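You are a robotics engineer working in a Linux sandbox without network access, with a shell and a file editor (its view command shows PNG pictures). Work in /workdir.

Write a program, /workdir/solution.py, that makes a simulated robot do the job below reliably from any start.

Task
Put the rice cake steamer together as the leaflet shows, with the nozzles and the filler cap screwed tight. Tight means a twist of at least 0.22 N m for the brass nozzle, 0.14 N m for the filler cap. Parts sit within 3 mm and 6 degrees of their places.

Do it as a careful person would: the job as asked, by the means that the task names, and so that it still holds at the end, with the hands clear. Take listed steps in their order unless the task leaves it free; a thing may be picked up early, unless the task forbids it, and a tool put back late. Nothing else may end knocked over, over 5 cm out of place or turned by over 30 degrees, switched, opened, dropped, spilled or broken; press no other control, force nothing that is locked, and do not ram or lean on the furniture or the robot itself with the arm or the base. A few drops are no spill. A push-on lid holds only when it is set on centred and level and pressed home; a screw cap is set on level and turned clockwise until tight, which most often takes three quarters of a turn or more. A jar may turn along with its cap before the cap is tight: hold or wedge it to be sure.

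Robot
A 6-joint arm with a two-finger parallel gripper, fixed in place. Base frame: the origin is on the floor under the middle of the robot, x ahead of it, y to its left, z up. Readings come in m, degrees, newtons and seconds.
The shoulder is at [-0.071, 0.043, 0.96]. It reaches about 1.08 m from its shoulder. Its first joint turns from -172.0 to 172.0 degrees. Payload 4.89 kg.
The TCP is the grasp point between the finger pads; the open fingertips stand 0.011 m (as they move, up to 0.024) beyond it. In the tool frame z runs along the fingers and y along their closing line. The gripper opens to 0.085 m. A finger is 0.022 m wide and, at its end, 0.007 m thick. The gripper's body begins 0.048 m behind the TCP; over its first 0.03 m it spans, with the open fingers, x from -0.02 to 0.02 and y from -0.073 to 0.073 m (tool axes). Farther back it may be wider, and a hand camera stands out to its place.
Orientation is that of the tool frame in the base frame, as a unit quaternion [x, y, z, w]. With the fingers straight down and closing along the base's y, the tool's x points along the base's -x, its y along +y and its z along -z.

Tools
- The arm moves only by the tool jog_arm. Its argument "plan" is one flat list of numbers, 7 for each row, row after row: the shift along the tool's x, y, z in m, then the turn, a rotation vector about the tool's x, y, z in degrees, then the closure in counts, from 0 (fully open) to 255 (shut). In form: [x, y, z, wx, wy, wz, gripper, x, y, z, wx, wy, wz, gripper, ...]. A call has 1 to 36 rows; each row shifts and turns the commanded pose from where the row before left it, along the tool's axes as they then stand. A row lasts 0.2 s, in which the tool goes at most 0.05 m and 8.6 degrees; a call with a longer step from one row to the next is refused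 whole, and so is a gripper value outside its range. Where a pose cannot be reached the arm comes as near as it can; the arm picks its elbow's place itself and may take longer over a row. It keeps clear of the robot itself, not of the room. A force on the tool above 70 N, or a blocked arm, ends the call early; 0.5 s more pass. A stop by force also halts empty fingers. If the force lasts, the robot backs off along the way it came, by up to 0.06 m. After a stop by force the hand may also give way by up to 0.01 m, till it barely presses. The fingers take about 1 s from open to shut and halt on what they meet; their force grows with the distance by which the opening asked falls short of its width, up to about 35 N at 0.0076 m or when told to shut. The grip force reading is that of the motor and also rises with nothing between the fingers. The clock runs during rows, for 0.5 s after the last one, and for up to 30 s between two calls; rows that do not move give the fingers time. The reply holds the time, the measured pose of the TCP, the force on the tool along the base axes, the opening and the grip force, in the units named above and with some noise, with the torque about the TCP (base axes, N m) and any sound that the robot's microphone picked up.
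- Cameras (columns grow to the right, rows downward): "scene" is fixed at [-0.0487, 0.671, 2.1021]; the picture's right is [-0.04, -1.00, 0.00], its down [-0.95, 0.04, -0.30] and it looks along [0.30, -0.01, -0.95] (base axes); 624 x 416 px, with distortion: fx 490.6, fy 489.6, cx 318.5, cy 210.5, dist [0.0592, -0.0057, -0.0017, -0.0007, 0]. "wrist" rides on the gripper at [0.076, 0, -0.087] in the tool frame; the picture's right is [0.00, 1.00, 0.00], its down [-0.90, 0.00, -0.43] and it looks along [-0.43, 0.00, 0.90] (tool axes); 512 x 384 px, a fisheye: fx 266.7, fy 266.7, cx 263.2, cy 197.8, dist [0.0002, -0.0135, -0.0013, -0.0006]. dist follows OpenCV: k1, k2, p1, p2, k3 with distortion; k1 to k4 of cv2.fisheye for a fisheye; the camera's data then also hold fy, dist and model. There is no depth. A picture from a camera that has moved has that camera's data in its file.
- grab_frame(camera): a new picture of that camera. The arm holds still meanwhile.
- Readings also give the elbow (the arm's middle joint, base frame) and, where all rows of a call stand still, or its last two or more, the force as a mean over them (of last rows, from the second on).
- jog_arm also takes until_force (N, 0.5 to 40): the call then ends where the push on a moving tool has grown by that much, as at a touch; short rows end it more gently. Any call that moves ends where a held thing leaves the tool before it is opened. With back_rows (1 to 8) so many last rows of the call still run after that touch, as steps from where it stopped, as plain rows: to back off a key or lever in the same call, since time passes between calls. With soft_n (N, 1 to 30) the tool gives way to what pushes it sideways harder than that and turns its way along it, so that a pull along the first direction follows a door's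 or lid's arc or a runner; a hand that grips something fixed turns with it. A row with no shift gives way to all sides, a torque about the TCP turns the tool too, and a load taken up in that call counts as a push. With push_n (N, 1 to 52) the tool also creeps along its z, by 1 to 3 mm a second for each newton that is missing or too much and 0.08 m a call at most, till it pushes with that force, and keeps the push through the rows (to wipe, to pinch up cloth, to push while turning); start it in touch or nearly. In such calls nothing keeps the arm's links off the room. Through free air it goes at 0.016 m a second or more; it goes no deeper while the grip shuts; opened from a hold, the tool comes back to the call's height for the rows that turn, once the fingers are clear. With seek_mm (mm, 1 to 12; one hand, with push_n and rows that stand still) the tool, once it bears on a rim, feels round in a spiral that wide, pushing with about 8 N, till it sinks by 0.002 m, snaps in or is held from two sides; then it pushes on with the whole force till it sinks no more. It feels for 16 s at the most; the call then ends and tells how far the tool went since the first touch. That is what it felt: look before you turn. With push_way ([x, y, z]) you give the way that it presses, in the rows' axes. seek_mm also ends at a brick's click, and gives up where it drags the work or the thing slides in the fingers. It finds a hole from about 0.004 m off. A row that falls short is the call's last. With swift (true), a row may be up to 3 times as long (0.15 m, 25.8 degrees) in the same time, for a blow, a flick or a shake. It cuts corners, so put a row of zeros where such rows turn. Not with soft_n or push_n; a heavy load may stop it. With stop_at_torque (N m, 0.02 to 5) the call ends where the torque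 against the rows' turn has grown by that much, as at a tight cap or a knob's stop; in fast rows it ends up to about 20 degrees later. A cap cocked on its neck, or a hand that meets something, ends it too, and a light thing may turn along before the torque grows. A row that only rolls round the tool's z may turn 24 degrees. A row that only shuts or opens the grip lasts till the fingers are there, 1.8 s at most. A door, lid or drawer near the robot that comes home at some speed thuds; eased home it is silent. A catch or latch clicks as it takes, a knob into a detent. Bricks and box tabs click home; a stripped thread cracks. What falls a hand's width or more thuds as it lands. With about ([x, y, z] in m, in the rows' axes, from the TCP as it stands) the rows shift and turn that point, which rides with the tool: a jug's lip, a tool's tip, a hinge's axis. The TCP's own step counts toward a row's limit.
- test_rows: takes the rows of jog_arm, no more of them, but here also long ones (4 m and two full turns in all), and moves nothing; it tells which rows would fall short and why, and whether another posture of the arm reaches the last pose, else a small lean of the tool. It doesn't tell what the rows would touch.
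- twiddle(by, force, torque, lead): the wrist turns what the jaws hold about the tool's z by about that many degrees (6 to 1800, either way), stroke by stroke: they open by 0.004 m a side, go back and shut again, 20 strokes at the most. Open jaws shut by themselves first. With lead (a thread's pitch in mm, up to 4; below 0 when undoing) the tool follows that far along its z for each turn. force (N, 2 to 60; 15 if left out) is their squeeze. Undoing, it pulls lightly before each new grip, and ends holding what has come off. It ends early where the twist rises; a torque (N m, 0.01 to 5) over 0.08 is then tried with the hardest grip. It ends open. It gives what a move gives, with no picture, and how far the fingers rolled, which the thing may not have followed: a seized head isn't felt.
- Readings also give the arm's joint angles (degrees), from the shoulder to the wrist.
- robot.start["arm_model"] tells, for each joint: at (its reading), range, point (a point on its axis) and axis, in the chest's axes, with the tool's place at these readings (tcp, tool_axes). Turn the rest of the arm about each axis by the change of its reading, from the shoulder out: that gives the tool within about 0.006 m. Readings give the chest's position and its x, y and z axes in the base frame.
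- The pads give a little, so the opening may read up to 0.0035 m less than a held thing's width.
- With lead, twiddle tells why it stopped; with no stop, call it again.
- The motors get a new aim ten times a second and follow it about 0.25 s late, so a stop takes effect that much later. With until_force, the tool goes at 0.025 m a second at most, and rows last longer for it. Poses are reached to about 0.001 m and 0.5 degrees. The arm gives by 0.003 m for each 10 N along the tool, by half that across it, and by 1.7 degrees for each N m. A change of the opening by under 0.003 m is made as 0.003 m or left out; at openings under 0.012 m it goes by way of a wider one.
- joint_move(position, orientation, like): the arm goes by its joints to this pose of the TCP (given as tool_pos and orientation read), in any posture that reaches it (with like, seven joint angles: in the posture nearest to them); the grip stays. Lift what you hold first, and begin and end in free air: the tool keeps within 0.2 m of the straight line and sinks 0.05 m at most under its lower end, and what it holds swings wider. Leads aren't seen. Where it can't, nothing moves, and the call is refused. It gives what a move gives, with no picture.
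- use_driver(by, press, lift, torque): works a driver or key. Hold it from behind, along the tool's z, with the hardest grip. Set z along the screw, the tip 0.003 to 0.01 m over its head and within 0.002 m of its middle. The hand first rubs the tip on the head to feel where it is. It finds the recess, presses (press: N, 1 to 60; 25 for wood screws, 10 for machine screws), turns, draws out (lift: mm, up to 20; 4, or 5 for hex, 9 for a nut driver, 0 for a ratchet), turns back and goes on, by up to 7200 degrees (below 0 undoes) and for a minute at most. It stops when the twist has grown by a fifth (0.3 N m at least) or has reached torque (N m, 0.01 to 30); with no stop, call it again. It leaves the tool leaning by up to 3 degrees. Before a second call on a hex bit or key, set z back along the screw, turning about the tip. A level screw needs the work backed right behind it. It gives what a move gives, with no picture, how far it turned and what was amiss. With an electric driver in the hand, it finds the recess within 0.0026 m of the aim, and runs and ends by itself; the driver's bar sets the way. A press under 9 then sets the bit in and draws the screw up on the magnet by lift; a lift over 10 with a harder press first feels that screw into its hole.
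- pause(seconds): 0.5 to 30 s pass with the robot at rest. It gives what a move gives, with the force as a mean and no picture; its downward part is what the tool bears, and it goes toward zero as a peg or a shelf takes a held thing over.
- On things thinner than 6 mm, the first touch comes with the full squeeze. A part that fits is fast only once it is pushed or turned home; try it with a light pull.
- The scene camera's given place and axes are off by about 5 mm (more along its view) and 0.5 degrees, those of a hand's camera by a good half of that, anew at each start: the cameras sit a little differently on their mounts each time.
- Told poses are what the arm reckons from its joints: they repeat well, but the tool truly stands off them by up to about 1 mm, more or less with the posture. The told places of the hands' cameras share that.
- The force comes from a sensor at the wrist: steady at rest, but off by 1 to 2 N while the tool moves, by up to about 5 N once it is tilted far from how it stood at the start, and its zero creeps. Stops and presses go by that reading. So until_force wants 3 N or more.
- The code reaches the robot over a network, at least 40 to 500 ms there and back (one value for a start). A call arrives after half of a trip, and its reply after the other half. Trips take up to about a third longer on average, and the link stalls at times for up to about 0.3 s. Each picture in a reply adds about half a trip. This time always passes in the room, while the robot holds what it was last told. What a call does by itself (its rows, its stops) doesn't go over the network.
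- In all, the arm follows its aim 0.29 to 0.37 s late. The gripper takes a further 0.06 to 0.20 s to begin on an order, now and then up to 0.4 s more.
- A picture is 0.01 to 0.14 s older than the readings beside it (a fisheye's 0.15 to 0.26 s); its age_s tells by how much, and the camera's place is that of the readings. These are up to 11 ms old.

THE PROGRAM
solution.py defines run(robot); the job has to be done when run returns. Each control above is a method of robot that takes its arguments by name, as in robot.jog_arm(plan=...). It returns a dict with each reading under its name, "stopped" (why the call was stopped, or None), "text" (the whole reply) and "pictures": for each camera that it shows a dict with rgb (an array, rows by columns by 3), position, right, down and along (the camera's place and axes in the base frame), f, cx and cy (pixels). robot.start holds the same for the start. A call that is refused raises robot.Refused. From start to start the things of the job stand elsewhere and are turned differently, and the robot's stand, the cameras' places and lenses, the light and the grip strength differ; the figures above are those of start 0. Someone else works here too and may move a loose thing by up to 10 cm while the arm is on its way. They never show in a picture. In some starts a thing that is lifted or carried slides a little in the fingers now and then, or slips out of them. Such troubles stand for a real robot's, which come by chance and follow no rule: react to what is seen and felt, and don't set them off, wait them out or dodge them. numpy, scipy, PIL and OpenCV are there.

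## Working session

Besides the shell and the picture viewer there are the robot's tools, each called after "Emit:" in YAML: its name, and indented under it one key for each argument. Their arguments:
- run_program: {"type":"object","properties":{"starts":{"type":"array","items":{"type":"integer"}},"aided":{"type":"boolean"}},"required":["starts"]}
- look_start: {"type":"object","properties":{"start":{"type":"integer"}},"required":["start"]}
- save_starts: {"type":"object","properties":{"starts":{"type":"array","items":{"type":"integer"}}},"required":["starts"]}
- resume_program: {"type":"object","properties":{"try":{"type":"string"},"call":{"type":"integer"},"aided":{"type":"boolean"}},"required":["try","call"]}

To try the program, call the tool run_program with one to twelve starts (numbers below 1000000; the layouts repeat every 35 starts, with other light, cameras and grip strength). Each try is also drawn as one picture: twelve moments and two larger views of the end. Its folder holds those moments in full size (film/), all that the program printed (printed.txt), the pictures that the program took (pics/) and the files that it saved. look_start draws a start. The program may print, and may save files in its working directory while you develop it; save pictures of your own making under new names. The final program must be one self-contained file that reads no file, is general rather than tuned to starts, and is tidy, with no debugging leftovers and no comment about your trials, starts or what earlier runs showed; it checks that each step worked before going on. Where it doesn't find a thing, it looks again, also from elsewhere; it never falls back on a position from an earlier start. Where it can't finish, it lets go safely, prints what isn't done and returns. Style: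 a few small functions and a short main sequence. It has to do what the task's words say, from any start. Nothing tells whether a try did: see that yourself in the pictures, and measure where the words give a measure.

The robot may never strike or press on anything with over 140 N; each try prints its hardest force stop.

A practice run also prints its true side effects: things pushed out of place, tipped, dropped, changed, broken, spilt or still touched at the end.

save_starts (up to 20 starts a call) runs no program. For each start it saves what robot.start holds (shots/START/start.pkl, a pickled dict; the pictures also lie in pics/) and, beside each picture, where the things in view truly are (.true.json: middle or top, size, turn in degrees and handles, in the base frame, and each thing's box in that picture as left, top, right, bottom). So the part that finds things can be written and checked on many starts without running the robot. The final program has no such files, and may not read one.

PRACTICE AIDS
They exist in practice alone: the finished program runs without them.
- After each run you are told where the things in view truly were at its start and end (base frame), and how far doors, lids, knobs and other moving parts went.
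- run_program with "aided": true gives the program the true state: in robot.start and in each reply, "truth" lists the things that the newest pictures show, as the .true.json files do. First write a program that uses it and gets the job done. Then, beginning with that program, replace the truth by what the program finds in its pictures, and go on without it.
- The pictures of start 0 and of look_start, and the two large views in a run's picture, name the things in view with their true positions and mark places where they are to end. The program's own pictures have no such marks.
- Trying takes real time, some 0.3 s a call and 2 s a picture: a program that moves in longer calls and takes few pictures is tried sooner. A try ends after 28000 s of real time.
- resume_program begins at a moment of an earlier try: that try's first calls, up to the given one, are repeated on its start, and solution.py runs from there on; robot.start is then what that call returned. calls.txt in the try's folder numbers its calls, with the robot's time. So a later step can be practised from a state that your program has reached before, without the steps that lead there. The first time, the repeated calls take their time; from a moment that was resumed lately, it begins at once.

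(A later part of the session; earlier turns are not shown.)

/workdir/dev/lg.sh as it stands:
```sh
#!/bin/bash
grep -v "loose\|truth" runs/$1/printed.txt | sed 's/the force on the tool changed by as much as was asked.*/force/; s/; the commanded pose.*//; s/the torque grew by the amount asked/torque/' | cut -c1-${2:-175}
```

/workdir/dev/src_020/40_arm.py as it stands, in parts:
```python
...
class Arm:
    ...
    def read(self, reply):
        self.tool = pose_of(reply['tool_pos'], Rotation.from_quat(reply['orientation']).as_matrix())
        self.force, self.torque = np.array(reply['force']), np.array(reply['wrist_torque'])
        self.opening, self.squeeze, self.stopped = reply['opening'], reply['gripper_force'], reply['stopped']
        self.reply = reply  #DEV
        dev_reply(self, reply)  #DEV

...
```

Emit:
run_program:
  starts: [226,211,227,210,217,213]
  aided: true

```text
start 226: the program ran to its end; ended at 1290 s after 564 calls; force stops 0; side effects: none; picture: runs/021_start226/film.png
truly, at the start (base frame, m): steamer boiler middle [0.565, 0.752, 0.788], turned 123.0 degrees; drip dish middle [0.346, 0.926, 0.752], turned -20.0 degrees; bamboo tube middle [0.678, 0.551, 0.799], turned -40.0 degrees; rattan sleeve middle [0.623, 0.485, 0.764], turned -40.0 degrees; bamboo tube middle [0.734, 0.505, 0.799], turned 0.0 degrees; rattan sleeve middle [0.678, 0.438, 0.764], turned -40.0 degrees; bamboo tube middle [0.789, 0.459, 0.799], turned 40.0 degrees; rattan sleeve middle [0.733, 0.392, 0.764], turned -40.0 degrees; push stick middle [0.827, 0.538, 0.813], turned -40.0 degrees; brass nozzle middle [0.205, 0.884, 0.76], turned -45.0 degrees; brass nozzle middle [0.255, 0.834, 0.76], turned -45.0 degrees; brass nozzle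 middle [0.304, 0.785, 0.76], turned -45.0 degrees; filler cap middle [0.75, 0.602, 0.755], turned -40.0 degrees
truly, at the end (base frame, m): steamer boiler middle [0.566, 0.751, 0.788], turned 123.0 degrees; drip dish middle [0.568, 0.752, 0.826], turned 3.0 degrees; bamboo tube middle [0.616, 0.727, 0.888], turned -106.0 degrees; rattan sleeve middle [0.523, 0.723, 0.893], turned 12.0 degrees; bamboo tube middle [0.522, 0.723, 0.888], turned 23.0 degrees; rattan sleeve middle [0.565, 0.806, 0.893], turned 33.0 degrees; bamboo tube middle [0.565, 0.806, 0.888], turned -7.0 degrees; rattan sleeve middle [0.616, 0.728, 0.893], turned 48.0 degrees; push stick middle [0.539, 0.655, 0.827], turned -9.0 degrees; brass nozzle middle [0.565, 0.806, 0.837], turned -117.0 degrees; brass nozzle middle [0.523, 0.722, 0.837], turned 11.0 degrees; brass nozzle middle [0.616, 0.727, 0.837], turned -168.0 degrees; filler cap middle [0.568, 0.752, 0.833], turned 20.0 degrees; bamboo tube tray middle [0.73, 0.501, 0.752], turned -40.0 degrees; leaflet middle [0.752, 0.931, 0.873], turned -44.0 degrees; drip dish tray middle [0.318, 0.898, 0.747], turned -45.0 degrees
check stick q 0.80 moved [ 0.4  1.2 -0. ] turn [0.  0.1 0. ] lean 0.1 err [-0.5  0.1 -0.4] tilt 0 [v92]
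== saved stick done call 562 t=1285 real=4999 cpu=148
                                                                                                                                                                                                                                                                                                                                                                                                                                                                                                                                                                                                                                                                                                                                                                                                                                                                                                                                                                                                                                                                                                                                                                                                                                                                                                                                                                                                                                                                                                                                                                                                                                                                                                                                                                                                                                                                                                                                                                                                                                                                                                                                                                                    
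stick low 121 twists 0.36 0.34 0.35 0.20 left 0 real 5014
far 0.970 grip 1 tilt 32 stroke 24
far 0.985 grip 2 tilt 24 stroke 52
far 0.985 grip 0 tilt 12 stroke 48
t=1029 the arm was stopped (stopped in row 5: the held thing left the tool; t

start 211: the program ran to its end; ended at 1174 s after 572 calls; force stops 0; side effects: none; picture: runs/021_start211/film.png
truly, at the start (base frame, m): steamer boiler middle [0.462, 0.797, 0.788], turned 42.0 degrees; drip dish middle [0.278, 0.977, 0.752], turned -22.0 degrees; bamboo tube middle [0.592, 0.601, 0.799], turned -48.0 degrees; rattan sleeve middle [0.527, 0.544, 0.764], turned -48.0 degrees; bamboo tube middle [0.639, 0.547, 0.799], turned -8.0 degrees; rattan sleeve middle [0.574, 0.49, 0.764], turned -48.0 degrees; bamboo tube middle [0.687, 0.493, 0.799], turned 32.0 degrees; rattan sleeve middle [0.622, 0.436, 0.764], turned -48.0 degrees; push stick middle [0.736, 0.566, 0.813], turned -48.0 degrees; brass nozzle middle [0.135, 0.94, 0.76], turned -47.0 degrees; brass nozzle middle [0.183, 0.889, 0.76], turned -47.0 degrees; brass nozzle middle [0.23, 0.837, 0.76], turned -47.0 degrees; filler cap middle [0.67, 0.641, 0.755], turned -48.0 degrees; bamboo tube tray middle [0.636, 0.544, 0.752], turned -48.0 degrees
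truly, at the end (base frame, m): steamer boiler middle [0.461, 0.797, 0.788], turned 42.0 degrees; drip dish middle [0.462, 0.796, 0.826], turned -78.0 degrees; bamboo tube middle [0.426, 0.835, 0.888], turned -96.0 degrees; rattan sleeve middle [0.426, 0.834, 0.893], turned -77.0 degrees; bamboo tube middle [0.515, 0.806, 0.888], turned -47.0 degrees; rattan sleeve middle [0.514, 0.807, 0.893], turned -96.0 degrees; bamboo tube middle [0.445, 0.744, 0.888], turned 54.0 degrees; rattan sleeve middle [0.445, 0.744, 0.893], turned -26.0 degrees; push stick middle [0.36, 0.809, 0.827], turned -57.0 degrees; brass nozzle middle [0.515, 0.807, 0.837], turned -79.0 degrees; brass nozzle middle [0.446, 0.744, 0.837], turned 19.0 degrees; brass nozzle middle [0.426, 0.835, 0.837], turned 71.0 degrees; filler cap middle [0.462, 0.795, 0.833], turned 89.0 degrees; drip dish tray middle [0.249, 0.95, 0.747], turned -47.0 degrees; leaflet middle [0.608, 1.07, 0.873], turned -41.0 degrees
urn [0. 0. 0.] lean 0.0  [v90]
    check stick q 0.94 moved [ 0.5 -0.2 -0.9] turn [ 0.  -0.3 -0. ] lean 0.3 err [ 0.8  1.1 -1.2] tilt 0 [v91]
== saved stick done call 570 t=1169 real=4761 cpu=109
                                                                                                                                                                                                                                                                                                                                                                                                                                                                                                                                                                                                                                                                                                                                                                                                                                                                                                                                                                                                                                                                                                                                                                                                                                                           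                                                                                                                                                                                                                                                                                                                                                                                                                                                                                                                                                                                                                                                                                                                                                                                                                                                                                                                         
stick low 121 twists 0.30 0.30 0.34 0.24 left 0 real 4771
far 0.970 grip 2 tilt 28 stroke 56
far 0.985 grip 2 tilt 28 stroke 56
far 0.985 grip 0 tilt 12 stroke 52
t=694 the cap is no longer where it was

start 227: the program ran to its end; ended at 1478 s after 653 calls; force stops 0; side effects: none; picture: runs/021_start227/film.png
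truly, at the start (base frame, m): steamer boiler middle [0.495, 0.769, 0.788], turned -39.0 degrees; drip dish middle [0.268, 0.939, 0.752], turned -16.0 degrees; bamboo tube middle [0.61, 0.549, 0.799], turned -45.0 degrees; rattan sleeve middle [0.548, 0.488, 0.764], turned -45.0 degrees; bamboo tube middle [0.661, 0.498, 0.799], turned -5.0 degrees; rattan sleeve middle [0.599, 0.437, 0.764], turned -45.0 degrees; bamboo tube middle [0.686, 0.423, 0.799], turned -16.0 degrees; rattan sleeve middle [0.628, 0.362, 0.764], turned -98.0 degrees; push stick middle [0.756, 0.523, 0.813], turned -45.0 degrees; brass nozzle middle [0.13, 0.886, 0.76], turned -41.0 degrees; brass nozzle middle [0.159, 0.824, 0.76], turned 14.0 degrees; brass nozzle middle [0.236, 0.795, 0.76], turned -41.0 degrees; filler cap middle [0.685, 0.594, 0.755], turned -45.0 degrees
truly, at the end (base frame, m): steamer boiler middle [0.496, 0.769, 0.788], turned -38.0 degrees; drip dish middle [0.494, 0.767, 0.826], turned -38.0 degrees; bamboo tube middle [0.61, 0.549, 0.799], turned -45.0 degrees; rattan sleeve middle [0.548, 0.488, 0.764], turned -45.0 degrees; bamboo tube middle [0.661, 0.498, 0.799], turned -5.0 degrees; rattan sleeve middle [0.599, 0.437, 0.764], turned -45.0 degrees; push stick middle [0.756, 0.523, 0.813], turned -45.0 degrees; brass nozzle middle [0.442, 0.775, 0.837], turned -34.0 degrees; brass nozzle middle [0.528, 0.81, 0.837], turned -60.0 degrees; brass nozzle middle [0.515, 0.717, 0.837], turned -73.0 degrees; filler cap middle [0.685, 0.594, 0.755], turned -45.0 degrees; leaflet middle [0.773, 0.847, 0.873], turned -47.0 degrees; bamboo tube tray middle [0.657, 0.495, 0.752], turned -45.0 degrees; drip dish tray middle [0.242, 0.909, 0.747], turned -41.0 degrees
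                                                                                                                                                                                                                                                                                                                                                                                                                                                                                                                                                                                                                                                                                                                                                                                                                                                                                                                                                                                                                                                                                                                                                                                                                                                                                                                                                                                                                                                                                                                                                                                                                                                                                                                                                                                                                                                                                                                                                                                                                                                                                 
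stick low 121 twists 0.37 0.33 0.23 0.19 0.21 0.17 0.15 0.13 0.05 0.12 0.10 0.07 0.06 0.08 0.20 0.21 0.25 0.23 0.12 0.15 0.12 0.15 0.08 0.05 0.03 0.07 left 9 real 6461
t=44 the boiler was not found
t=98 the boiler was not found
t=153 the boiler was not found
t=230 the boiler was not found
t=287 the boiler was not found
far 0.970 grip 1 tilt 32 stroke 44
far 0.985 grip 2 tilt 20 stroke 76
far 0.985 grip 0 tilt 20 stroke 20
t=1077 the nozzle does not get tight
far 0.985 grip 0 tilt 20 stroke 20

start 210: the program ran to its end; ended at 1137 s after 526 calls; force stops 0; side effects: none; picture: runs/021_start210/film.png
truly, at the start (base frame, m): steamer boiler middle [0.463, 0.773, 0.788], turned -26.0 degrees; drip dish middle [0.248, 0.969, 0.752], turned -16.0 degrees; bamboo tube middle [0.575, 0.575, 0.799], turned -47.0 degrees; rattan sleeve middle [0.511, 0.515, 0.764], turned -47.0 degrees; bamboo tube middle [0.624, 0.522, 0.799], turned -7.0 degrees; rattan sleeve middle [0.56, 0.463, 0.764], turned -47.0 degrees; bamboo tube middle [0.673, 0.469, 0.799], turned 33.0 degrees; rattan sleeve middle [0.602, 0.415, 0.764], turned 51.0 degrees; push stick middle [0.72, 0.543, 0.813], turned -47.0 degrees; brass nozzle middle [0.11, 0.917, 0.76], turned -41.0 degrees; brass nozzle middle [0.163, 0.871, 0.76], turned -41.0 degrees; brass nozzle middle [0.215, 0.825, 0.76], turned -41.0 degrees; filler cap middle [0.652, 0.617, 0.755], turned -47.0 degrees
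truly, at the end (base frame, m): steamer boiler middle [0.46, 0.774, 0.788], turned -27.0 degrees; drip dish middle [0.458, 0.773, 0.826], turned -26.0 degrees; bamboo tube middle [0.406, 0.768, 0.888], turned -24.0 degrees; rattan sleeve middle [0.406, 0.768, 0.893], turned -24.0 degrees; bamboo tube middle [0.484, 0.82, 0.888], turned -34.0 degrees; rattan sleeve middle [0.484, 0.82, 0.893], turned -93.0 degrees; bamboo tube middle [0.489, 0.727, 0.888], turned 56.0 degrees; rattan sleeve middle [0.49, 0.727, 0.893], turned 74.0 degrees; push stick middle [0.436, 0.871, 0.827], turned -134.0 degrees; brass nozzle middle [0.483, 0.82, 0.837], turned -106.0 degrees; brass nozzle middle [0.489, 0.727, 0.837], turned -75.0 degrees; brass nozzle middle [0.405, 0.769, 0.837], turned -16.0 degrees; filler cap middle [0.459, 0.772, 0.833], turned -27.0 degrees; leaflet middle [0.597, 1.004, 0.873], turned -44.0 degrees; drip dish tray middle [0.222, 0.939, 0.747], turned -41.0 degrees
r boiler q 0.77 moved [-0.5 -0.2 -0. ] turn [0. 0. 0.] lean 0.0  [v85]
    check stick q 0.96 moved [ 1.8  0.8 -0.9] turn [-0.2 -0.  -0. ] lean 0.2 err [ 1.   1.4 -1.4] tilt 0 [v86]
== saved stick done call 524 t=1132 real=4611 cpu=101
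                                                                                                                                                                                                                                                                                                                                                                                                                                                                                                                                                                                                                                                                                                                                                                                                                                                                                                                                                                                                                                                                                                                                                                                                                                                                                                                                                                                                                                                                                                                                                                                                                                                                                                                                                                                                                                                                                                                                                                                                                                                                                                                                                                                    
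stick low 121 twists 0.52 0.43 0.37 0.30 left 0 real 4619
far 0.970 grip 1 tilt 32 stroke 52
far 0.985 grip 2 tilt 16 stroke 60
far 0.985 grip 2 tilt 16 stroke 64

start 217: the program ran to its end; ended at 1204 s after 507 calls; force stops 0; side effects: none; picture: runs/021_start217/film.png
truly, at the start (base frame, m): steamer boiler middle [0.648, 0.637, 0.788], turned -151.0 degrees; drip dish middle [0.423, 0.841, 0.752], turned -22.0 degrees; bamboo tube middle [0.752, 0.472, 0.799], turned -45.0 degrees; rattan sleeve middle [0.69, 0.41, 0.764], turned -45.0 degrees; bamboo tube middle [0.787, 0.414, 0.799], turned -124.0 degrees; rattan sleeve middle [0.741, 0.359, 0.764], turned -45.0 degrees; bamboo tube middle [0.817, 0.334, 0.799], turned -150.0 degrees; rattan sleeve middle [0.765, 0.291, 0.764], turned -162.0 degrees; push stick middle [0.898, 0.445, 0.813], turned -45.0 degrees; brass nozzle middle [0.28, 0.802, 0.76], turned -47.0 degrees; brass nozzle middle [0.328, 0.751, 0.76], turned -47.0 degrees; brass nozzle middle [0.376, 0.7, 0.76], turned -47.0 degrees; filler cap middle [0.827, 0.516, 0.755], turned -45.0 degrees
truly, at the end (base frame, m): steamer boiler middle [0.647, 0.635, 0.788], turned -151.0 degrees; drip dish middle [0.647, 0.636, 0.826], turned -32.0 degrees; bamboo tube middle [0.673, 0.589, 0.888], turned -36.0 degrees; rattan sleeve middle [0.673, 0.589, 0.893], turned -30.0 degrees; bamboo tube middle [0.674, 0.683, 0.888], turned -155.0 degrees; rattan sleeve middle [0.674, 0.682, 0.893], turned 34.0 degrees; bamboo tube middle [0.593, 0.637, 0.888], turned -122.0 degrees; rattan sleeve middle [0.592, 0.638, 0.893], turned -133.0 degrees; push stick middle [0.741, 0.6, 0.827], turned -46.0 degrees; brass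 nozzle middle [0.672, 0.59, 0.837], turned -73.0 degrees; brass nozzle middle [0.674, 0.683, 0.837], turned -122.0 degrees; brass nozzle middle [0.592, 0.638, 0.837], turned 177.0 degrees; filler cap middle [0.646, 0.637, 0.833], turned -16.0 degrees; leaflet middle [0.862, 0.794, 0.873], turned -44.0 degrees; bamboo tube tray middle [0.799, 0.417, 0.752], turned -45.0 degrees
 [0. 0. 0.] lean 0.0  [v90]
    check stick q 0.88 moved [ 0.7  0.4 -1. ] turn [-0.1 -0.1 -0. ] lean 0.2 err [ 0.   1.4 -1.1] tilt 0 [v91]
== saved stick done call 505 t=1199 real=4648 cpu=175
                                                                                                                                                                                                                                                                                                                                                                                                                                                                                                                                                                                                                                                                                                                                                                                                                                                                                                                                                                                                                                                                                                                                                                                                                                                                                                                                                                                                                                                                                                                                                                                                                                                                                                                                                                                                                                                                                                  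                                                                                                                                                                                                                                                                                  
stick low 114 twists 0.43 0.32 0.43 0.23 left 0 real 4658
far 0.970 grip 1 tilt 32 stroke 44
far 0.985 grip 2 tilt 20 stroke 72
far 0.985 grip 0 tilt 20 stroke 24
t=952 the sleeve is no longer where it was

start 213: the program ran to its end; ended at 1235 s after 600 calls; force stops 0; side effects: none; picture: runs/021_start213/film.png
truly, at the start (base frame, m): steamer boiler middle [0.402, 0.714, 0.788], turned -89.0 degrees; drip dish middle [0.205, 0.926, 0.752], turned -20.0 degrees; bamboo tube middle [0.539, 0.543, 0.799], turned -45.0 degrees; rattan sleeve middle [0.478, 0.481, 0.764], turned -45.0 degrees; bamboo tube middle [0.59, 0.492, 0.799], turned -5.0 degrees; rattan sleeve middle [0.529, 0.43, 0.764], turned -45.0 degrees; bamboo tube middle [0.624, 0.425, 0.799], turned 106.0 degrees; rattan sleeve middle [0.553, 0.36, 0.764], turned -45.0 degrees; push stick middle [0.686, 0.516, 0.813], turned -45.0 degrees; brass nozzle middle [0.063, 0.884, 0.76], turned -45.0 degrees; brass nozzle middle [0.113, 0.834, 0.76], turned -45.0 degrees; brass nozzle middle [0.162, 0.785, 0.76], turned -45.0 degrees; filler cap middle [0.615, 0.587, 0.755], turned -45.0 degrees
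truly, at the end (base frame, m): steamer boiler middle [0.401, 0.714, 0.788], turned -90.0 degrees; drip dish middle [0.4, 0.714, 0.826], turned -90.0 degrees; bamboo tube middle [0.372, 0.761, 0.888], turned -24.0 degrees; rattan sleeve middle [0.372, 0.668, 0.893], turned -24.0 degrees; bamboo tube middle [0.453, 0.714, 0.888], turned 15.0 degrees; rattan sleeve middle [0.373, 0.761, 0.893], turned -14.0 degrees; bamboo tube middle [0.372, 0.668, 0.888], turned 136.0 degrees; rattan sleeve middle [0.454, 0.715, 0.893], turned -15.0 degrees; push stick middle [0.477, 0.78, 0.827], turned -65.0 degrees; brass nozzle middle [0.372, 0.667, 0.837], turned -151.0 degrees; brass nozzle middle [0.372, 0.761, 0.837], turned -79.0 degrees; brass nozzle middle [0.453, 0.715, 0.837], turned -31.0 degrees; filler cap middle [0.399, 0.714, 0.833], turned -28.0 degrees; leaflet middle [0.554, 0.95, 0.873], turned -48.0 degrees; bamboo tube tray middle [0.587, 0.488, 0.752], turned -45.0 degrees; drip dish tray middle [0.176, 0.899, 0.747], turned -45.0 degrees
boiler q 0.75 moved [-0.1  0.2  0. ] turn [ 0.   0.  -0.1] lean 0.0  [v85]
    check stick q 0.96 moved [-0.4  0.4 -0.8] turn [ 0.  0. -0.] lean 0.0 err [-0.5  0.7 -0.9] tilt 0 [v86]
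== saved stick done call 598 t=1229 real=5122 cpu=88
                                                                                                                                                                                                                                                                                                                                                                                                                                                                                                                                                                                                                                                                                                                                                                                                                                                                                                                                                                                                                                                                                                                                                                                                                                                                                                                                                                                                                                                                                                                                                                                                                                                                                                                                                                                                                                                                                                                                                                                                                                                                                                                                                                                    
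stick low 121 twists 0.27 0.30 0.40 0.26 left 0 real 5147
far 0.985 grip 2 tilt 28 stroke 36
far 0.985 grip 2 tilt 28 stroke 48
far 0.985 grip 0 tilt 12 stroke 52
```

```bash
cd /workdir; dev/lg.sh 021_start227 150 | head -70; ls runs/021_start227 | head -40; ls runs/021_start227/pics | head -20
```

```text
boiler [0.4916 0.7712 0.74  ] 0.6092965602874756
boiler [0.6768 0.5658 0.74  ] 0.4916951358318329
boiler [0.4983 0.7741 0.74  ] 0.6710301041603088
boiler [0.6671 0.4167 0.74  ] 0.4699087142944336
   t=44.5 out of reach, approached as far as the arm can: row 11 (row 11: the arm would meet the robot's body; short by 0.036 m and 3.0 degrees)
Trouble: the boiler was not found
   TROUBLE call 15 t=44.5 p=[  58.7  409.9 1046.2] F=[-0.6  0.   0.2] T=[-0.02 -0.1   0.  ] w=85.0 sq=0
   t=48.3 out of reach, approached as far as the arm can: row 1 (row 1: the arm would meet the robot's body; short by 0.009 m and 0.0 degrees)
boiler [0.4923 0.7715 0.74  ] 0.6048192977905273
boiler [0.6756 0.5649 0.74  ] 0.4514595866203308
boiler [0.4978 0.7744 0.74  ] 0.6566104888916016
boiler [0.6703 0.4193 0.74  ] 0.492163747549057
   t=98.2 out of reach, approached as far as the arm can: row 11 (row 11: the arm would meet the robot's body; short by 0.046 m and 4.0 degrees)
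Trouble: the boiler was not found
   TROUBLE call 34 t=98.2 p=[  47.6  413.3 1046.6] F=[-0.7  0.4  0.2] T=[-0.09 -0.09 -0.01] w=85.0 sq=0
   t=102.1 out of reach, approached as far as the arm can: row 1 (row 1: the arm would meet the robot's body; short by 0.009 m and 0.0 degrees)
boiler [0.4927 0.7713 0.74  ] 0.5762788653373718
boiler [0.6623 0.8722 0.74  ] 0.5038882493972778
boiler [0.4985 0.7736 0.74  ] 0.6763807535171509
boiler [0.6664 0.4223 0.74  ] 0.46266305446624756
   t=152.8 out of reach, approached as far as the arm can: row 10 (row 10: the arm would meet the robot's body; short by 0.017 m and 2.0 degrees)
Trouble: the boiler was not found
   TROUBLE call 53 t=152.8 p=[  22.4  420.8 1046.9] F=[-1.   0.5 -0.1] T=[-0.08 -0.13 -0.03] w=85.0 sq=0
   t=156.6 out of reach, approached as far as the arm can: row 1 (row 1: the arm would meet the robot's body; short by 0.009 m and 0.0 degrees)
boiler [0.4925 0.7712 0.74  ] 0.613974928855896
boiler [0.6446 0.8428 0.74  ] 0.5027731657028198
boiler [0.5013 0.7728 0.74  ] 0.7092100381851196
boiler [0.4929 0.7708 0.74  ] 0.6114047169685364
boiler [0.6638 0.4143 0.74  ] 0.4814590811729431
boiler [0.4974 0.7747 0.74  ] 0.6784225702285767
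Trouble: the boiler was not found
   TROUBLE call 76 t=230.2 p=[ 736.5 -309.6 1046.7] F=[-0.5  0.5 -0.5] T=[-0.08 -0.08  0.01] w=85.0 sq=0
boiler [0.4929 0.7708 0.74  ] 0.5968546867370605
boiler [0.6632 0.4143 0.74  ] 0.4717344045639038
boiler [0.4979 0.7745 0.74  ] 0.6483616828918457
Trouble: the boiler was not found
   TROUBLE call 93 t=286.7 p=[ 737.3 -309.1 1046.4] F=[-0.5  0.5 -1.1] T=[-0.08 -0.07  0.01] w=85.0 sq=0
boiler [0.4919 0.7715 0.74  ] 0.6233726739883423
boiler [0.6701 0.419  0.74  ] 0.4707494378089905
boiler [0.4978 0.7742 0.74  ] 0.6866472959518433
boiler [0.4931 0.7708 0.74  ] 0.5812202095985413
boiler [0.6664 0.4189 0.74  ] 0.46003228425979614
boiler [0.4978 0.7744 0.74  ] 0.6909316182136536
calibration [0.494  0.7668 0.7404] 0.9643474817276001
   t=389.3 stopped in row 16: force
   felt 0.1 t=389.3 p=[464.6 729.8 842.8] F=[-0.2  0.1 -0.3] T=[ 0.01 -0.04  0.01] w=16.4 sq=0
calibration [0.494  0.7668 0.7405] [-2.8119 -5.6188 12.5396] 0.9587374329566956
== saved surveyed call 131 t=402 real=1360 cpu=157
plan dish (268,940) cost 4.6 tilt 0 pick slack 42 roll -95 place slack 113 roll -90
   grip low 3
    pick dish q 0.98 moved [ 0.3 -0.3  0.4] turn [ 0.  0. -0.] lean 0.0 err [0.5 0.4 1. ] tilt 0 [v14]
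   shut t=419.9 p=[246.9 863.6 771.8] F=[-0.1  0.4  2. ] T=[-0.01  0.03 -0.08] w=4.3 sq=22
   0.98/0.98/0.99/0.96/ held dish q 0.98 moved [-0.3 -0.3 -2.3] turn [-1.2  0.8  0.1] lean 1.6 err [0.5 0.1 0.9] tilt 2 [v15]
    boiler boiler q 0.76 moved [0.2 0.6 0. ] turn [ 0.  0. -0.] lean 0.0  [v16]
   0.53/0.97/1.00/1.00/ held dish q 0.97 moved [-0.6  0.1 -6.7] turn [-1.4  0.7  0.4] lean 1.6 err [0.2 0.7 0.3] tilt 2 [v17]
   off [-0.5 -0.1 -0.4] [0.  0.1 0.1]
   t=437.5 stopped in row 18: force
   down, short by -0.7 t=437.5 p=[443.3 704.3 849.5] F=[-0.5 -0.3 -2.5] T=[-0.1   0.01  0.01] w=4.3 sq=22
    boiler boiler q 0.89 moved [-0.2 -0.1 -0. ] turn [ 0.  0. -0.] lean 0.0  [v18]
    check dish q 0.86 moved [-0.8  0.6 -1.4] turn [-0.3 -0.   0. ] lean 0.3 err [ 0.2  2.  -0.8] tilt 0 [v19]
== saved dish done call 150 t=441 real=1477 cpu=163
plan nozzle (160,824) cost 7.3 tilt -16 pick slack 109 roll -91 place slack 42 roll -42
   grip low 14.5
    pick nozzle q 0.93 moved [ 0.6 -0.2  0.1] turn [0. 0. 0.] lean 0.0 err [ 1.8 -0.   0.6] tilt 0 [v21]
   shut t=457.2 p=[165.4 823.2 786.4] F=[-0.8 -0.1 -0.7] T=[-0.04 -0.06 -0.03] w=21.8 sq=24
   0.94/0.95/0.96/0.96/ held nozzle q 0.94 moved [0.1 0.5 0.4] turn [ 0.1 -0.  -0. ] lean 0.3 err [ 0.4 -0.7  1.6] tilt 1 [v22]
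    boiler boiler q 0.91 moved [ 0.2 -0.8 -0. ] turn [0.  0.  0.1] lean 0.0  [v23]
   0.94/0.95/0.95/0.96/ held nozzle q 0.94 moved [0.1 0.  0.1] turn [-0.1 -0.   0. ] lean 0.5 err [ 0.3 -0.3  1.2] tilt 1 [v24]
   off [-0.3  0.1  0. ] [-0.  -0.4 -0.2]
   t=471.5 stopped in row 10: force
calls.txt
film
film.png
pics
printed.txt
solution.py
state_131.pkl
state_150.pkl
state_267.pkl
state_335.pkl
v001_trouble_wrist.jpg
v001_trouble_wrist.pkl
v002_trouble_scene.jpg
v002_trouble_scene.pkl
v003_trouble_wrist.jpg
v003_trouble_wrist.pkl
v004_trouble_scene.jpg
v004_trouble_scene.pkl
v005_trouble_wrist.jpg
v005_trouble_wrist.pkl
v006_trouble_scene.jpg
v006_trouble_scene.pkl
v007_trouble_wrist.jpg
v007_trouble_wrist.pkl
v008_trouble_scene.jpg
v008_trouble_scene.pkl
v009_trouble_wrist.jpg
v009_trouble_wrist.pkl
v010_trouble_scene.jpg
v010_trouble_scene.pkl
v011_loose.jpg
v011_loose.pkl
v012_loose.jpg
v012_loose.pkl
v013_loose.jpg
v013_loose.pkl
v014_pick_dish.jpg
v014_pick_dish.pkl
v015_held_dish.jpg
v015_held_dish.pkl
000_scene.json
000_scene.png
000_wrist.json
000_wrist.png
001_scene.json
001_scene.png
003_wrist.json
003_wrist.png
006_wrist.json
006_wrist.png
009_wrist.json
009_wrist.png
012_wrist.json
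012_wrist.png
015_wrist.json
015_wrist.png
018_wrist.json
018_wrist.png
020_wrist.json
020_wrist.png
```

```bash
cd /workdir; python3 - <<'EOF'
import glob,re,numpy as np
M={};Q={}
for f in sorted(glob.glob('runs/*/printed.txt')):
    t=open(f).read(); s=f.split('start')[1].split('/')[0]
    m=re.findall(r'calibration \[.*?\] \[(.*?)\] ([\d.]+)',t)
    q=re.findall(r'^boiler \[.*?\] ([\d.]+)',t,re.M)
    if m and q: M[s]=np.r_[np.array(m[0][0].split(),float),float(m[0][1]),float(q[0])]
A=np.array(list(M.values())); print(len(A),A.mean(0),A.std(0))
np.set_printoptions(suppress=True,precision=2)
for s,v in sorted(M.items(),key=lambda kv:kv[1][4])[:16]: print(s,v)
print()
for s,v in sorted(M.items(),key=lambda kv:-np.linalg.norm(kv[1][:3]))[:10]: print(s,v)
EOF
cat runs/021_start227/calls.txt | head -8; sed -n 1,40p dev/t19.py; cat dev/t16.py | head -60
```

```text
82 [-0.0333061  -0.05352195 -0.23522317  0.95158702  0.8805083 ] [1.79645482 1.82122973 3.46014686 0.01742219 0.07043376]
41 [-2.14  1.21  5.8   0.96  0.55]
227 [-2.81 -5.62 12.54  0.96  0.61]
38 [-1.1   0.8  -8.    0.96  0.7 ]
54 [ 1.    2.15 -6.05  0.93  0.73]
10 [ 2.17 -0.13 -4.59  0.95  0.77]
4 [0.5  0.64 0.74 0.94 0.8 ]
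110 [-0.39  0.45 -3.57  0.95  0.81]
189 [ 2.4  -0.98  4.99  0.97  0.81]
5 [-2.69 -3.68  4.88  0.9   0.82]
42 [ 2.69 -3.16  3.1   0.95  0.82]
150 [ 0.68  0.73 -4.26  0.97  0.83]
179 [-0.06  2.09 -2.58  0.96  0.83]
44 [-0.42 -1.    5.89  0.96  0.83]
40 [ 3.48 -1.49 -4.63  0.96  0.83]
43 [ 0.55  0.38 -3.3   0.96  0.83]
15 [ 2.22  1.96 -2.07  0.96  0.83]

227 [-2.81 -5.62 12.54  0.96  0.61]
38 [-1.1   0.8  -8.    0.96  0.7 ]
11 [-5.09 -0.25 -6.    0.94  0.86]
5 [-2.69 -3.68  4.88  0.9   0.82]
54 [ 1.    2.15 -6.05  0.93  0.73]
41 [-2.14  1.21  5.8   0.96  0.55]
141 [4.13 0.56 4.68 0.95 0.91]
44 [-0.42 -1.    5.89  0.96  0.83]
40 [ 3.48 -1.49 -4.63  0.96  0.83]
189 [ 2.4  -0.98  4.99  0.97  0.81]
1 0.1 s grab_frame
2 4.2 s jog_arm
3 4.4 s grab_frame
4 13.4 s jog_arm
5 13.6 s grab_frame
6 18.7 s jog_arm
7 18.9 s grab_frame
8 27.4 s jog_arm
import pickle,glob,json,numpy as np,sys,importlib.util,types,time
sp=importlib.util.spec_from_file_location('s','solution.py'); s=importlib.util.module_from_spec(sp); sys.modules['s']=s; sp.loader.exec_module(s)
st=pickle.load(open('shots/16/start.pkl','rb'))
class R: start=st
s.dev_reply=lambda *a:None
def setup(dist,yaw):
    bench=s.Bench(R); b=bench.body; b.ground=0.744
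    c=np.r_[b.base[:2],0.74]+s.polar(dist,56)
    bench.boiler=s.Thing('boiler',s.pose_of(c,s.turn(s.UP*yaw)))
    for kind in list(s.SEATS)[:-1]:
        for x0,y0,z0 in s.SEATS[kind].places:
            bench.boiler.fitted+=tuple((x+x0,y+y0,f+z0,t+z0,*r) for x,y,f,t,*r in s.SHAPES[kind].solids)
    return bench,b
if __name__=='__main__':
  bench,b=setup(0.90,275)
  part=bench.seated('stick',s.SEATS['stick'].places[0]); grip=s.GRIPS['stick']
  H=np.arange(-190,-49,10)+180+130-130
  H=np.arange(130-90,130+91,10)
  print('head   ',*['%4d'%h for h in H])
  for tilt in (-60,-48,-36,-24,24,36,48,60):
    tools=part.pose@np.array([grip.pose(h+180*(tilt<0),tilt,1) for h in H])
    print('t%d'%(tilt))
    print(' slack ',*['%4.0f'%x for x in b.slack(tools+s.pose_of(s.UP*.0615)-np.eye(4))*1000])
    print(' roll  ',*['%4.0f'%x for x in b.roll(tools)])
    print(' room  ',*['%4.0f'%x for x in b.room(tools,0.03,bench.things())*1000])
import pickle,glob,json,numpy as np,sys,importlib.util,types
sp=importlib.util.spec_from_file_location('s','solution.py'); s=importlib.util.module_from_spec(sp); sys.modules['s']=s; sp.loader.exec_module(s)
for n in range(20):
    st=pickle.load(open(f'shots/{n}/start.pkl','rb'))
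    b=s.Body(st)
    T=[t for f in glob.glob(f'shots/{n}/pics/*.true.json') for t in (lambda d: d if isinstance(d,list) else d.get('things',d))(json.load(open(f)))]
    d=lambda k:max([np.hypot(*(np.array(t['centre'])[:2]-b.base[:2])) for t in T if k in t['name'] and 'tray' not in t['name']] or [0])
    print(n,'base',b.base.round(3),'boiler %.3f dish %.3f stick %.3f cap %.3f tube %.3f nozzle %.3f'%tuple(map(d,('boiler','dish','stick','cap','tube','nozzle'))))
```

View /workdir/runs/021_start227/pics/001_scene.png

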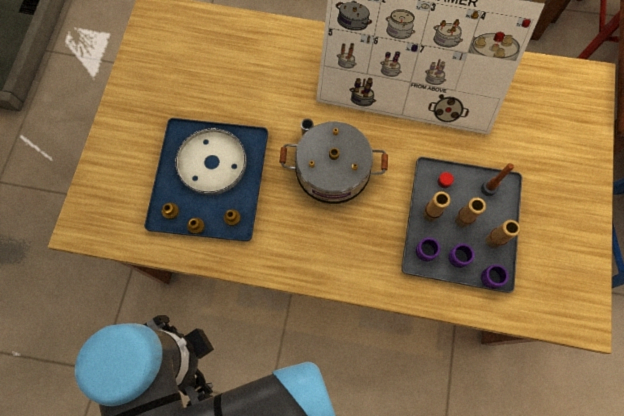

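```bash
cd /workdir; for d in runs/*start41; do echo $d; head -8 $d/printed.txt | cut -c1-150; done; cat runs/021_start227/pics/003_wrist.json; ls runs/020_start178/pics | head -24; head -24 runs/020_start178/calls.txt
```

```text
runs/014_start41
boiler [0.6224 0.8812 0.74  ] 0.5448759198188782
boiler [0.5077 0.676  0.74  ] 0.9094076752662659
calibration [0.5101 0.6792 0.7392] 0.955144464969635
   t=52.4 stopped in row 15: the force on the tool changed by as much as was asked; the commanded pose now lies on the row's line, as far along as the
   felt 0.5 t=52.4 p=[476.6 645.8 841.9] F=[0.1 0.3 0.6] T=[-0.05 -0.01  0.01] w=16.5 sq=0
calibration [0.51   0.6791 0.7396] [-2.2743  1.0982  5.9001] 0.9544661641120911
   loose ca(718,531) tu(739,395) tu(683,438) tu(638,494) sl(570,439) sl(616,383) sl(661,327) st(780,453)
   loose di(324,911) no(238,814) no(290,767) no(185,860) ca(718,531) tu(739,395) tu(683,438) tu(638,494) sl(570,439) sl(616,383) sl(661,327) st(780,45
runs/016_start41
boiler [0.9849 0.9946 0.74  ] 0.5533062219619751
boiler [0.5072 0.6763 0.74  ] 0.891986072063446
calibration [0.51   0.6792 0.7393] 0.9557093381881714
   t=57.5 stopped in row 15: the force on the tool changed by as much as was asked; the commanded pose now lies on the row's line, as far along as the
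   felt 0.4 t=57.5 p=[476.5 644.8 841.9] F=[-0.1  0.2  0.5] T=[-0.02 -0.02  0.01] w=16.5 sq=0
calibration [0.51   0.6792 0.7396] [-2.1392  1.2071  5.8029] 0.9550173282623291
   loose ca(718,531) tu(638,494) tu(739,395) tu(684,438) sl(570,439) sl(662,327) sl(616,383) st(781,453)
   loose di(324,911) no(238,814) no(290,768) no(185,861) ca(718,531) tu(638,494) tu(739,395) tu(684,438) sl(570,439) sl(662,327) sl(616,383) st(781,45
{"position": [0.4459, 0.6697, 1.1262], "right": [-0.868, 0.4966, 0.0041], "down": [0.4299, 0.7472, 0.5069], "along": [0.2487, 0.4418, -0.8619], "f": 266.7, "cx": 263.2, "cy": 197.8, "fy": 266.7, "dist": [0.0002, -0.0135, -0.0013, -0.0006], "model": "fisheye", "age_s": 0.239}000_scene.json
000_scene.png
000_wrist.json
000_wrist.png
001_scene.json
001_scene.png
004_wrist.json
004_wrist.png
008_wrist.json
008_wrist.png
011_wrist.json
011_wrist.png
015_wrist.json
015_wrist.png
017_wrist.json
017_wrist.png
021_wrist.json
021_wrist.png
030_wrist.json
030_wrist.png
033_wrist.json
033_wrist.png
035_wrist.json
035_wrist.png
1 0.1 s grab_frame
2 3.2 s jog_arm
3 4.5 s jog_arm
4 4.5 s grab_frame
5 13.6 s jog_arm
6 15.4 s jog_arm
7 15.5 s grab_frame
8 18.9 s jog_arm
9 18.9 s grab_frame
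10 25.7 s jog_arm
11 27.0 s jog_arm
12 27.0 s grab_frame
13 30.4 s jog_arm
14 30.5 s grab_frame
15 33.7 s jog_arm
16 34.9 s jog_arm
17 35.0 s grab_frame
18 38.4 s jog_arm
19 41.5 s jog_arm
20 45.0 s jog_arm
21 46.6 s jog_arm
22 51.8 s jog_arm
23 51.8 s grab_frame
24 57.8 s jog_arm
```

```bash
cd /workdir; dev/lg.sh 021_start227 150 | grep -A22 "wrench 20" | head -75; for s in 226 211 210 217 213; do dev/lg.sh 021_start$s 140 | grep -A3 "wrench" | grep -v "shut\|^--\|stopped" | head -9; done
```

```text
   wrench 20 tilt 20.0 grip 0
   shut t=1013.5 p=[515.7 714.  849.6] F=[-1.7 -1.5  1.3] T=[ 0.02 -0.41 -0.09] w=35.9 sq=24
 0.21 0.18 0.14 0.05 0.04 0.08   idle -0.11 t=1021.1 p=[514.8 713.5 849.7] F=[-1.7 -1.2  1.8] T=[-0.08 -0.06 -0.03] w=34.7 sq=24
   twist 0.235
   shut t=1030.7 p=[515.4 714.7 849.3] F=[-2.7 -1.3  1.7] T=[-0.03 -0.34 -0.07] w=35.9 sq=23
 0.19 0.18 0.16 0.09 0.00 0.01   idle -0.11 t=1038.4 p=[514.9 714.3 849.2] F=[-2.  -1.   1.1] T=[-0.02 -0.34 -0.1 ] w=34.7 sq=24
   twist 0.191
   shut t=1048.6 p=[515.2 714.3 848.8] F=[-2.3 -1.   1.9] T=[-0.11 -0.08 -0.04] w=35.9 sq=24
 0.21 0.18 0.11 0.07 0.06 0.06   idle -0.13 t=1056.3 p=[514.9 715.  848.5] F=[-1.3  0.9  1.1] T=[-0.02 -0.14 -0.06] w=34.7 sq=24
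   twist 0.213
   shut t=1065.9 p=[515.4 714.3 848.9] F=[-2.6 -1.3  1.6] T=[-0.09 -0.09  0.  ] w=35.9 sq=24
 0.15 0.13 0.12 0.07 -0.03 -0.09   idle -0.09 t=1073.6 p=[514.8 713.9 849.1] F=[-1.6 -0.5  0.7] T=[ 0.1  -0.43 -0.18] w=34.7 sq=24
   twist 0.173
Trouble: the nozzle does not get tight
   TROUBLE call 434 t=1076.9 p=[514.7 713.8 891.7] F=[-1.6 -0.7  0.5] T=[ 0.04 -0.22 -0.11] w=44.5 sq=0
boiler [0.4954 0.7673 0.7405] 0.8705283403396606
   wrench 20 tilt 20.0 grip 0
   shut t=1106.1 p=[515.1 714.3 849.8] F=[-2.9 -0.9  1.3] T=[ 0.02 -0.49 -0.17] w=35.5 sq=24
 0.12 0.10 -0.00 0.01   idle -0.10 t=1111.2 p=[514.8 714.  849.9] F=[-1.4 -0.3  1.1] T=[-0.04 -0.23 -0.09] w=34.7 sq=23
   twist 0.151
   shut t=1120.6 p=[515.3 713.8 849.4] F=[-4.2 -0.8  1. ] T=[-0.02 -0.15 -0.18] w=35.5 sq=24
 0.11 0.06 0.01 -0.14   idle -0.13 t=1125.7 p=[515.1 713.6 849.2] F=[-6.9 -0.5  0.9] T=[ 0.02 -0.34 -0.24] w=34.7 sq=24
   twist 0.133
   shut t=1136.0 p=[515.4 714.8 848.9] F=[-5.3 -2.2  2.4] T=[-0.08 -0.13 -0.03] w=35.5 sq=24
 0.04 0.03 0.05 0.02   idle -0.14 t=1141.1 p=[515.  714.  849.4] F=[-6.2 -3.2  1.3] T=[ 0.05 -0.18 -0.1 ] w=34.7 sq=24
   twist 0.051
   shut t=1152.0 p=[515.3 714.6 849. ] F=[-3.7  0.6  1.6] T=[-0.01  0.05 -0.04] w=35.5 sq=24
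 0.05 0.11 -0.03 0.03   idle -0.14 t=1157.1 p=[515.2 713.7 849. ] F=[-5.6 -2.2  0.9] T=[-0.04 -0.14 -0.09] w=34.7 sq=24
   twist 0.119
Trouble: the nozzle does not get tight
   TROUBLE call 477 t=1160.4 p=[516.  714.2 891.4] F=[-1.9 -0.5  0.6] T=[ 0.   -0.24 -0.14] w=44.5 sq=0
boiler [0.4953 0.7673 0.7405] 0.8570107221603394
   wrench 20 tilt 20.0 grip 0
   shut t=1183.5 p=[515.3 714.3 849. ] F=[-1.9 -0.6  0.9] T=[ 0.02 -0.31 -0.19] w=35.5 sq=23
 0.07 0.06 -0.02   idle -0.10 t=1187.4 p=[515.2 714.  849.1] F=[-2.1 -0.5  2.8] T=[ 0.02 -0.26 -0.12] w=34.7 sq=24
   twist 0.101
   shut t=1197.0 p=[515.3 714.2 848.8] F=[-4.1 -0.7  0.5] T=[ 0.01 -0.19 -0.26] w=35.5 sq=24
 -0.01 0.05 0.04   idle -0.11 t=1200.8 p=[515.2 714.  848.8] F=[-6.9 -1.2  0.6] T=[ 0.02 -0.1  -0.05] w=34.7 sq=24
   twist 0.065
   shut t=1211.0 p=[515.6 713.5 850. ] F=[-2.6 -0.6  1.2] T=[-0.12  0.   -0.08] w=35.5 sq=24
 0.04 0.03 -0.06   idle -0.12 t=1214.8 p=[515.1 713.5 849.9] F=[-3.7 -2.   0.5] T=[ 0.03 -0.32 -0.16] w=34.7 sq=24
   twist 0.057
   shut t=1224.9 p=[515.3 714.4 849.4] F=[-4.7 -0.3  0.9] T=[ 0.13 -0.31 -0.14] w=35.5 sq=24
 0.07 0.04 0.04   idle -0.12 t=1228.8 p=[515.  714.1 849.4] F=[-1.9 -1.2  1.1] T=[ 0.   -0.17 -0.08] w=34.7 sq=24
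   twist 0.078
Trouble: the nozzle does not get tight
   TROUBLE call 516 t=1232.1 p=[515.3 714.5 892.1] F=[-1.6 -0.9  0.2] T=[ 0.1  -0.22 -0.13] w=44.5 sq=0
boiler [0.4956 0.767  0.7405] 0.8461830615997314
   wrench 20 tilt 20.0 grip 0
   shut t=1255.5 p=[515.6 713.7 848.8] F=[-3.4 -1.   0.6] T=[ 0.09 -0.28 -0.28] w=35.9 sq=24
 0.20 0.01 0.09 0.07 0.07 0.08   idle -0.15 t=1263.2 p=[515.2 713.8 848.7] F=[-7.  -1.5  1. ] T=[-0.01  0.01 -0.05] w=34.7 sq=24
   twist 0.204
   shut t=1274.3 p=[515.9 713.9 848.5] F=[-4.  -1.4  0.6] T=[ 0.1  -0.39 -0.25] w=35.9 sq=24
 0.18 0.20 0.17 0.06 0.08 0.05   idle -0.16 t=1282.0 p=[515.5 714.  848.1] F=[-5.3 -1.8  1.4] T=[-0.04 -0.22 -0.09] w=34.7 sq=24
   twist 0.205
   shut t=1291.8 p=[516.1 714.4 848.2] F=[-5.6 -3.3  2.1] T=[-0.02 -0.27 -0.04] w=35.9 sq=24
 0.22 0.17 0.13 0.07 0.06 -0.03   idle -0.13 t=1299.5 p=[515.7 714.4 848.2] F=[-4.6 -1.1  0.8] T=[ 0.09 -0.39 -0.15] w=34.7 sq=24
   twist 0.253
   shut t=1309.3 p=[515.7 714.2 849.8] F=[-1.4  0.   0.4] T=[-0.08 -0.02 -0.08] w=35.9 sq=24
 0.23 0.17 0.12 0.04 0.04 0.07   idle -0.12 t=1317.0 p=[515.3 713.9 849.8] F=[-2.1 -1.2  1.5] T=[-0.1  -0.06 -0.05] w=34.7 sq=24
   twist 0.231
Trouble: the nozzle does not get tight
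   TROUBLE call 567 t=1320.3 p=[515.7 714.2 892.6] F=[-1.6 -0.4  0.5] T=[-0.01 -0.23 -0.12] w=44.5 sq=0
boiler [0.4955 0.7672 0.7405] 0.8408288359642029
   wrench 20 tilt 20.0 grip 0
   shut t=1343.2 p=[515.9 713.3 849.3] F=[-4.5 -1.1  0.6] T=[ 0.12 -0.4  -0.29] w=35.5 sq=24
 0.12 0.03 0.02 0.12   idle -0.13 t=1348.3 p=[515.4 713.6 849.5] F=[-4.5 -1.9  0.2] T=[-0.08 -0.03  0.01] w=34.7 sq=24
   twist 0.121
   shut t=1358.1 p=[515.6 714.7 849. ] F=[-4.4 -0.7  0.7] T=[ 0.06 -0.39 -0.28] w=35.5 sq=24
 0.15 0.08 0.10 0.05   idle -0.11 t=1363.3 p=[515.5 714.3 848.9] F=[-7.3 -2.6  1.3] T=[-0.01 -0.07 -0.04] w=34.7 sq=24
   twist 0.155
   shut t=1373.7 p=[516.  713.4 848.4] F=[-4.7 -2.2  1.7] T=[-0.04 -0.14 -0.01] w=35.5 sq=24
 0.10 0.03 -0.01 0.04   idle -0.09 t=1378.8 p=[515.7 713.1 848.4] F=[-5.3 -1.2  1.1] T=[ 0.01 -0.11 -0.03] w=34.7 sq=24
   twist 0.123
   shut t=1389.1 p=[515.8 714.  850. ] F=[-4.8 -2.3  1.6] T=[-0.04 -0.08 -0.02] w=35.5 sq=24
   wrench 24 tilt 32.0 grip 1
 0.07 0.05 -0.07 0.17 0.36   idle -0.02 t=358.4 p=[561.9 796.7 848.5] F=[ 1.   2.4 -2.2] T=[-0.08  0.    0.33] w=34.7 sq=28
   twist 0.357
   wrench 52 tilt 23.99999999999997 grip 2
 0.08 0.03 0.00 0.09 0.20 0.27 0.24 0.29 0.24 0.16 0.19 0.11 0.12 0.09 0.09 0.04   idle -0.07 t=576.2 p=[609.7 724.3 861.3] F=[-0.9  2.4 -1.
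   twist 0.340
   wrench 48 tilt 12.000000000000028 grip 0
 0.35   idle -0.03 t=729.0 p=[523.6 723.8 848. ] F=[ 0.2  1.  -0.5] T=[-0.2  -0.17  0.32] w=36.0 sq=28
   twist 0.350
   wrench 56 tilt 28.0 grip 2
 0.09 0.19 0.15 0.13 0.13 0.07 0.06 0.04 0.15 0.20 0.26 0.27 0.31   idle 0.01 t=308.7 p=[510.7 800.4 861.2] F=[ 3.5 -1.4 -0.8] T=[-0.05 -0.0
   twist 0.301
   wrench 56 tilt 28.0 grip 2
 0.20 0.17 0.15 0.16 0.11 0.11 0.11 0.07 0.03 -0.05 0.02 0.16 0.22 0.25 0.26 0.19 0.22   idle 0.02 t=530.4 p=[420.7 829.1 861.8] F=[ 4.9 -0.
   twist 0.299
   wrench 52 tilt 12.000000000000028 grip 0
 0.33   idle -0.00 t=679.8 p=[446.1 744.5 848.5] F=[ 0.6 -0.1  0.2] T=[-0.03  0.02  0.33] w=35.6 sq=25
   twist 0.340
   wrench 52 tilt 32.0 grip 1
 0.48   idle -0.14 t=322.8 p=[481.5 809.5 848.6] F=[-0.2  0.1  1.2] T=[-0.04 -0.13  0.34] w=36.0 sq=43
   twist 0.520
   wrench 60 tilt 15.999999999999972 grip 2
 0.17 0.19 0.18 0.11 0.01 -0.01 0.19 0.28 0.40   idle -0.00 t=497.9 p=[487.5 723.5 861.5] F=[ 2.3 -0.8  0. ] T=[ 0.04 -0.14  0.39] w=21.6 sq
   twist 0.427
   wrench 64 tilt 15.999999999999972 grip 2
 0.34   idle -0.03 t=664.1 p=[404.4 764.8 861.6] F=[2.7 2.3 0.5] T=[ 0.   -0.02  0.3 ] w=22.1 sq=44
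   twist 0.367
   wrench 44 tilt 32.0 grip 1
 0.43   idle -0.03 t=309.6 p=[668.9 674.5 849.2] F=[-0.5 -0.8  1.4] T=[-0.11  0.1   0.4 ] w=35.6 sq=25
   twist 0.432
   wrench 72 tilt 20.00000000000003 grip 2
 0.27 0.32   idle 0.01 t=479.2 p=[668.8 585.8 861.8] F=[-0.2 -0.9  1.6] T=[-0.12  0.05  0.33] w=21.6 sq=25
   twist 0.320
   wrench 24 tilt 20.00000000000003 grip 0
 0.29 0.41   idle 0.02 t=648.2 p=[589.7 638.8 848.5] F=[ 2.6 -3.3  1.6] T=[-0.01  0.14  0.42] w=34.7 sq=25
   twist 0.429
   wrench 36 tilt 28.0 grip 2
 0.23 0.20 0.23 0.15 0.10 0.06 0.03 0.06 0.03 0.01 0.11   idle -0.03 t=380.0 p=[368.3 754.1 861.6] F=[-0.2  3.1  0.2] T=[-0.29 -0.01  0.09] 
   twist 0.274
   wrench 48 tilt 28.0 grip 2
 0.25 0.32   idle -0.07 t=612.4 p=[450.7 706.8 862.4] F=[0.6 2.6 0.5] T=[-0.3  -0.03  0.25] w=21.6 sq=26
   twist 0.304
   wrench 52 tilt 12.000000000000028 grip 0
 0.39   idle -0.02 t=773.1 p=[372.7 668.1 848.6] F=[0.2 1.  0.8] T=[-0.13 -0.05  0.37] w=34.7 sq=26
   twist 0.400
```

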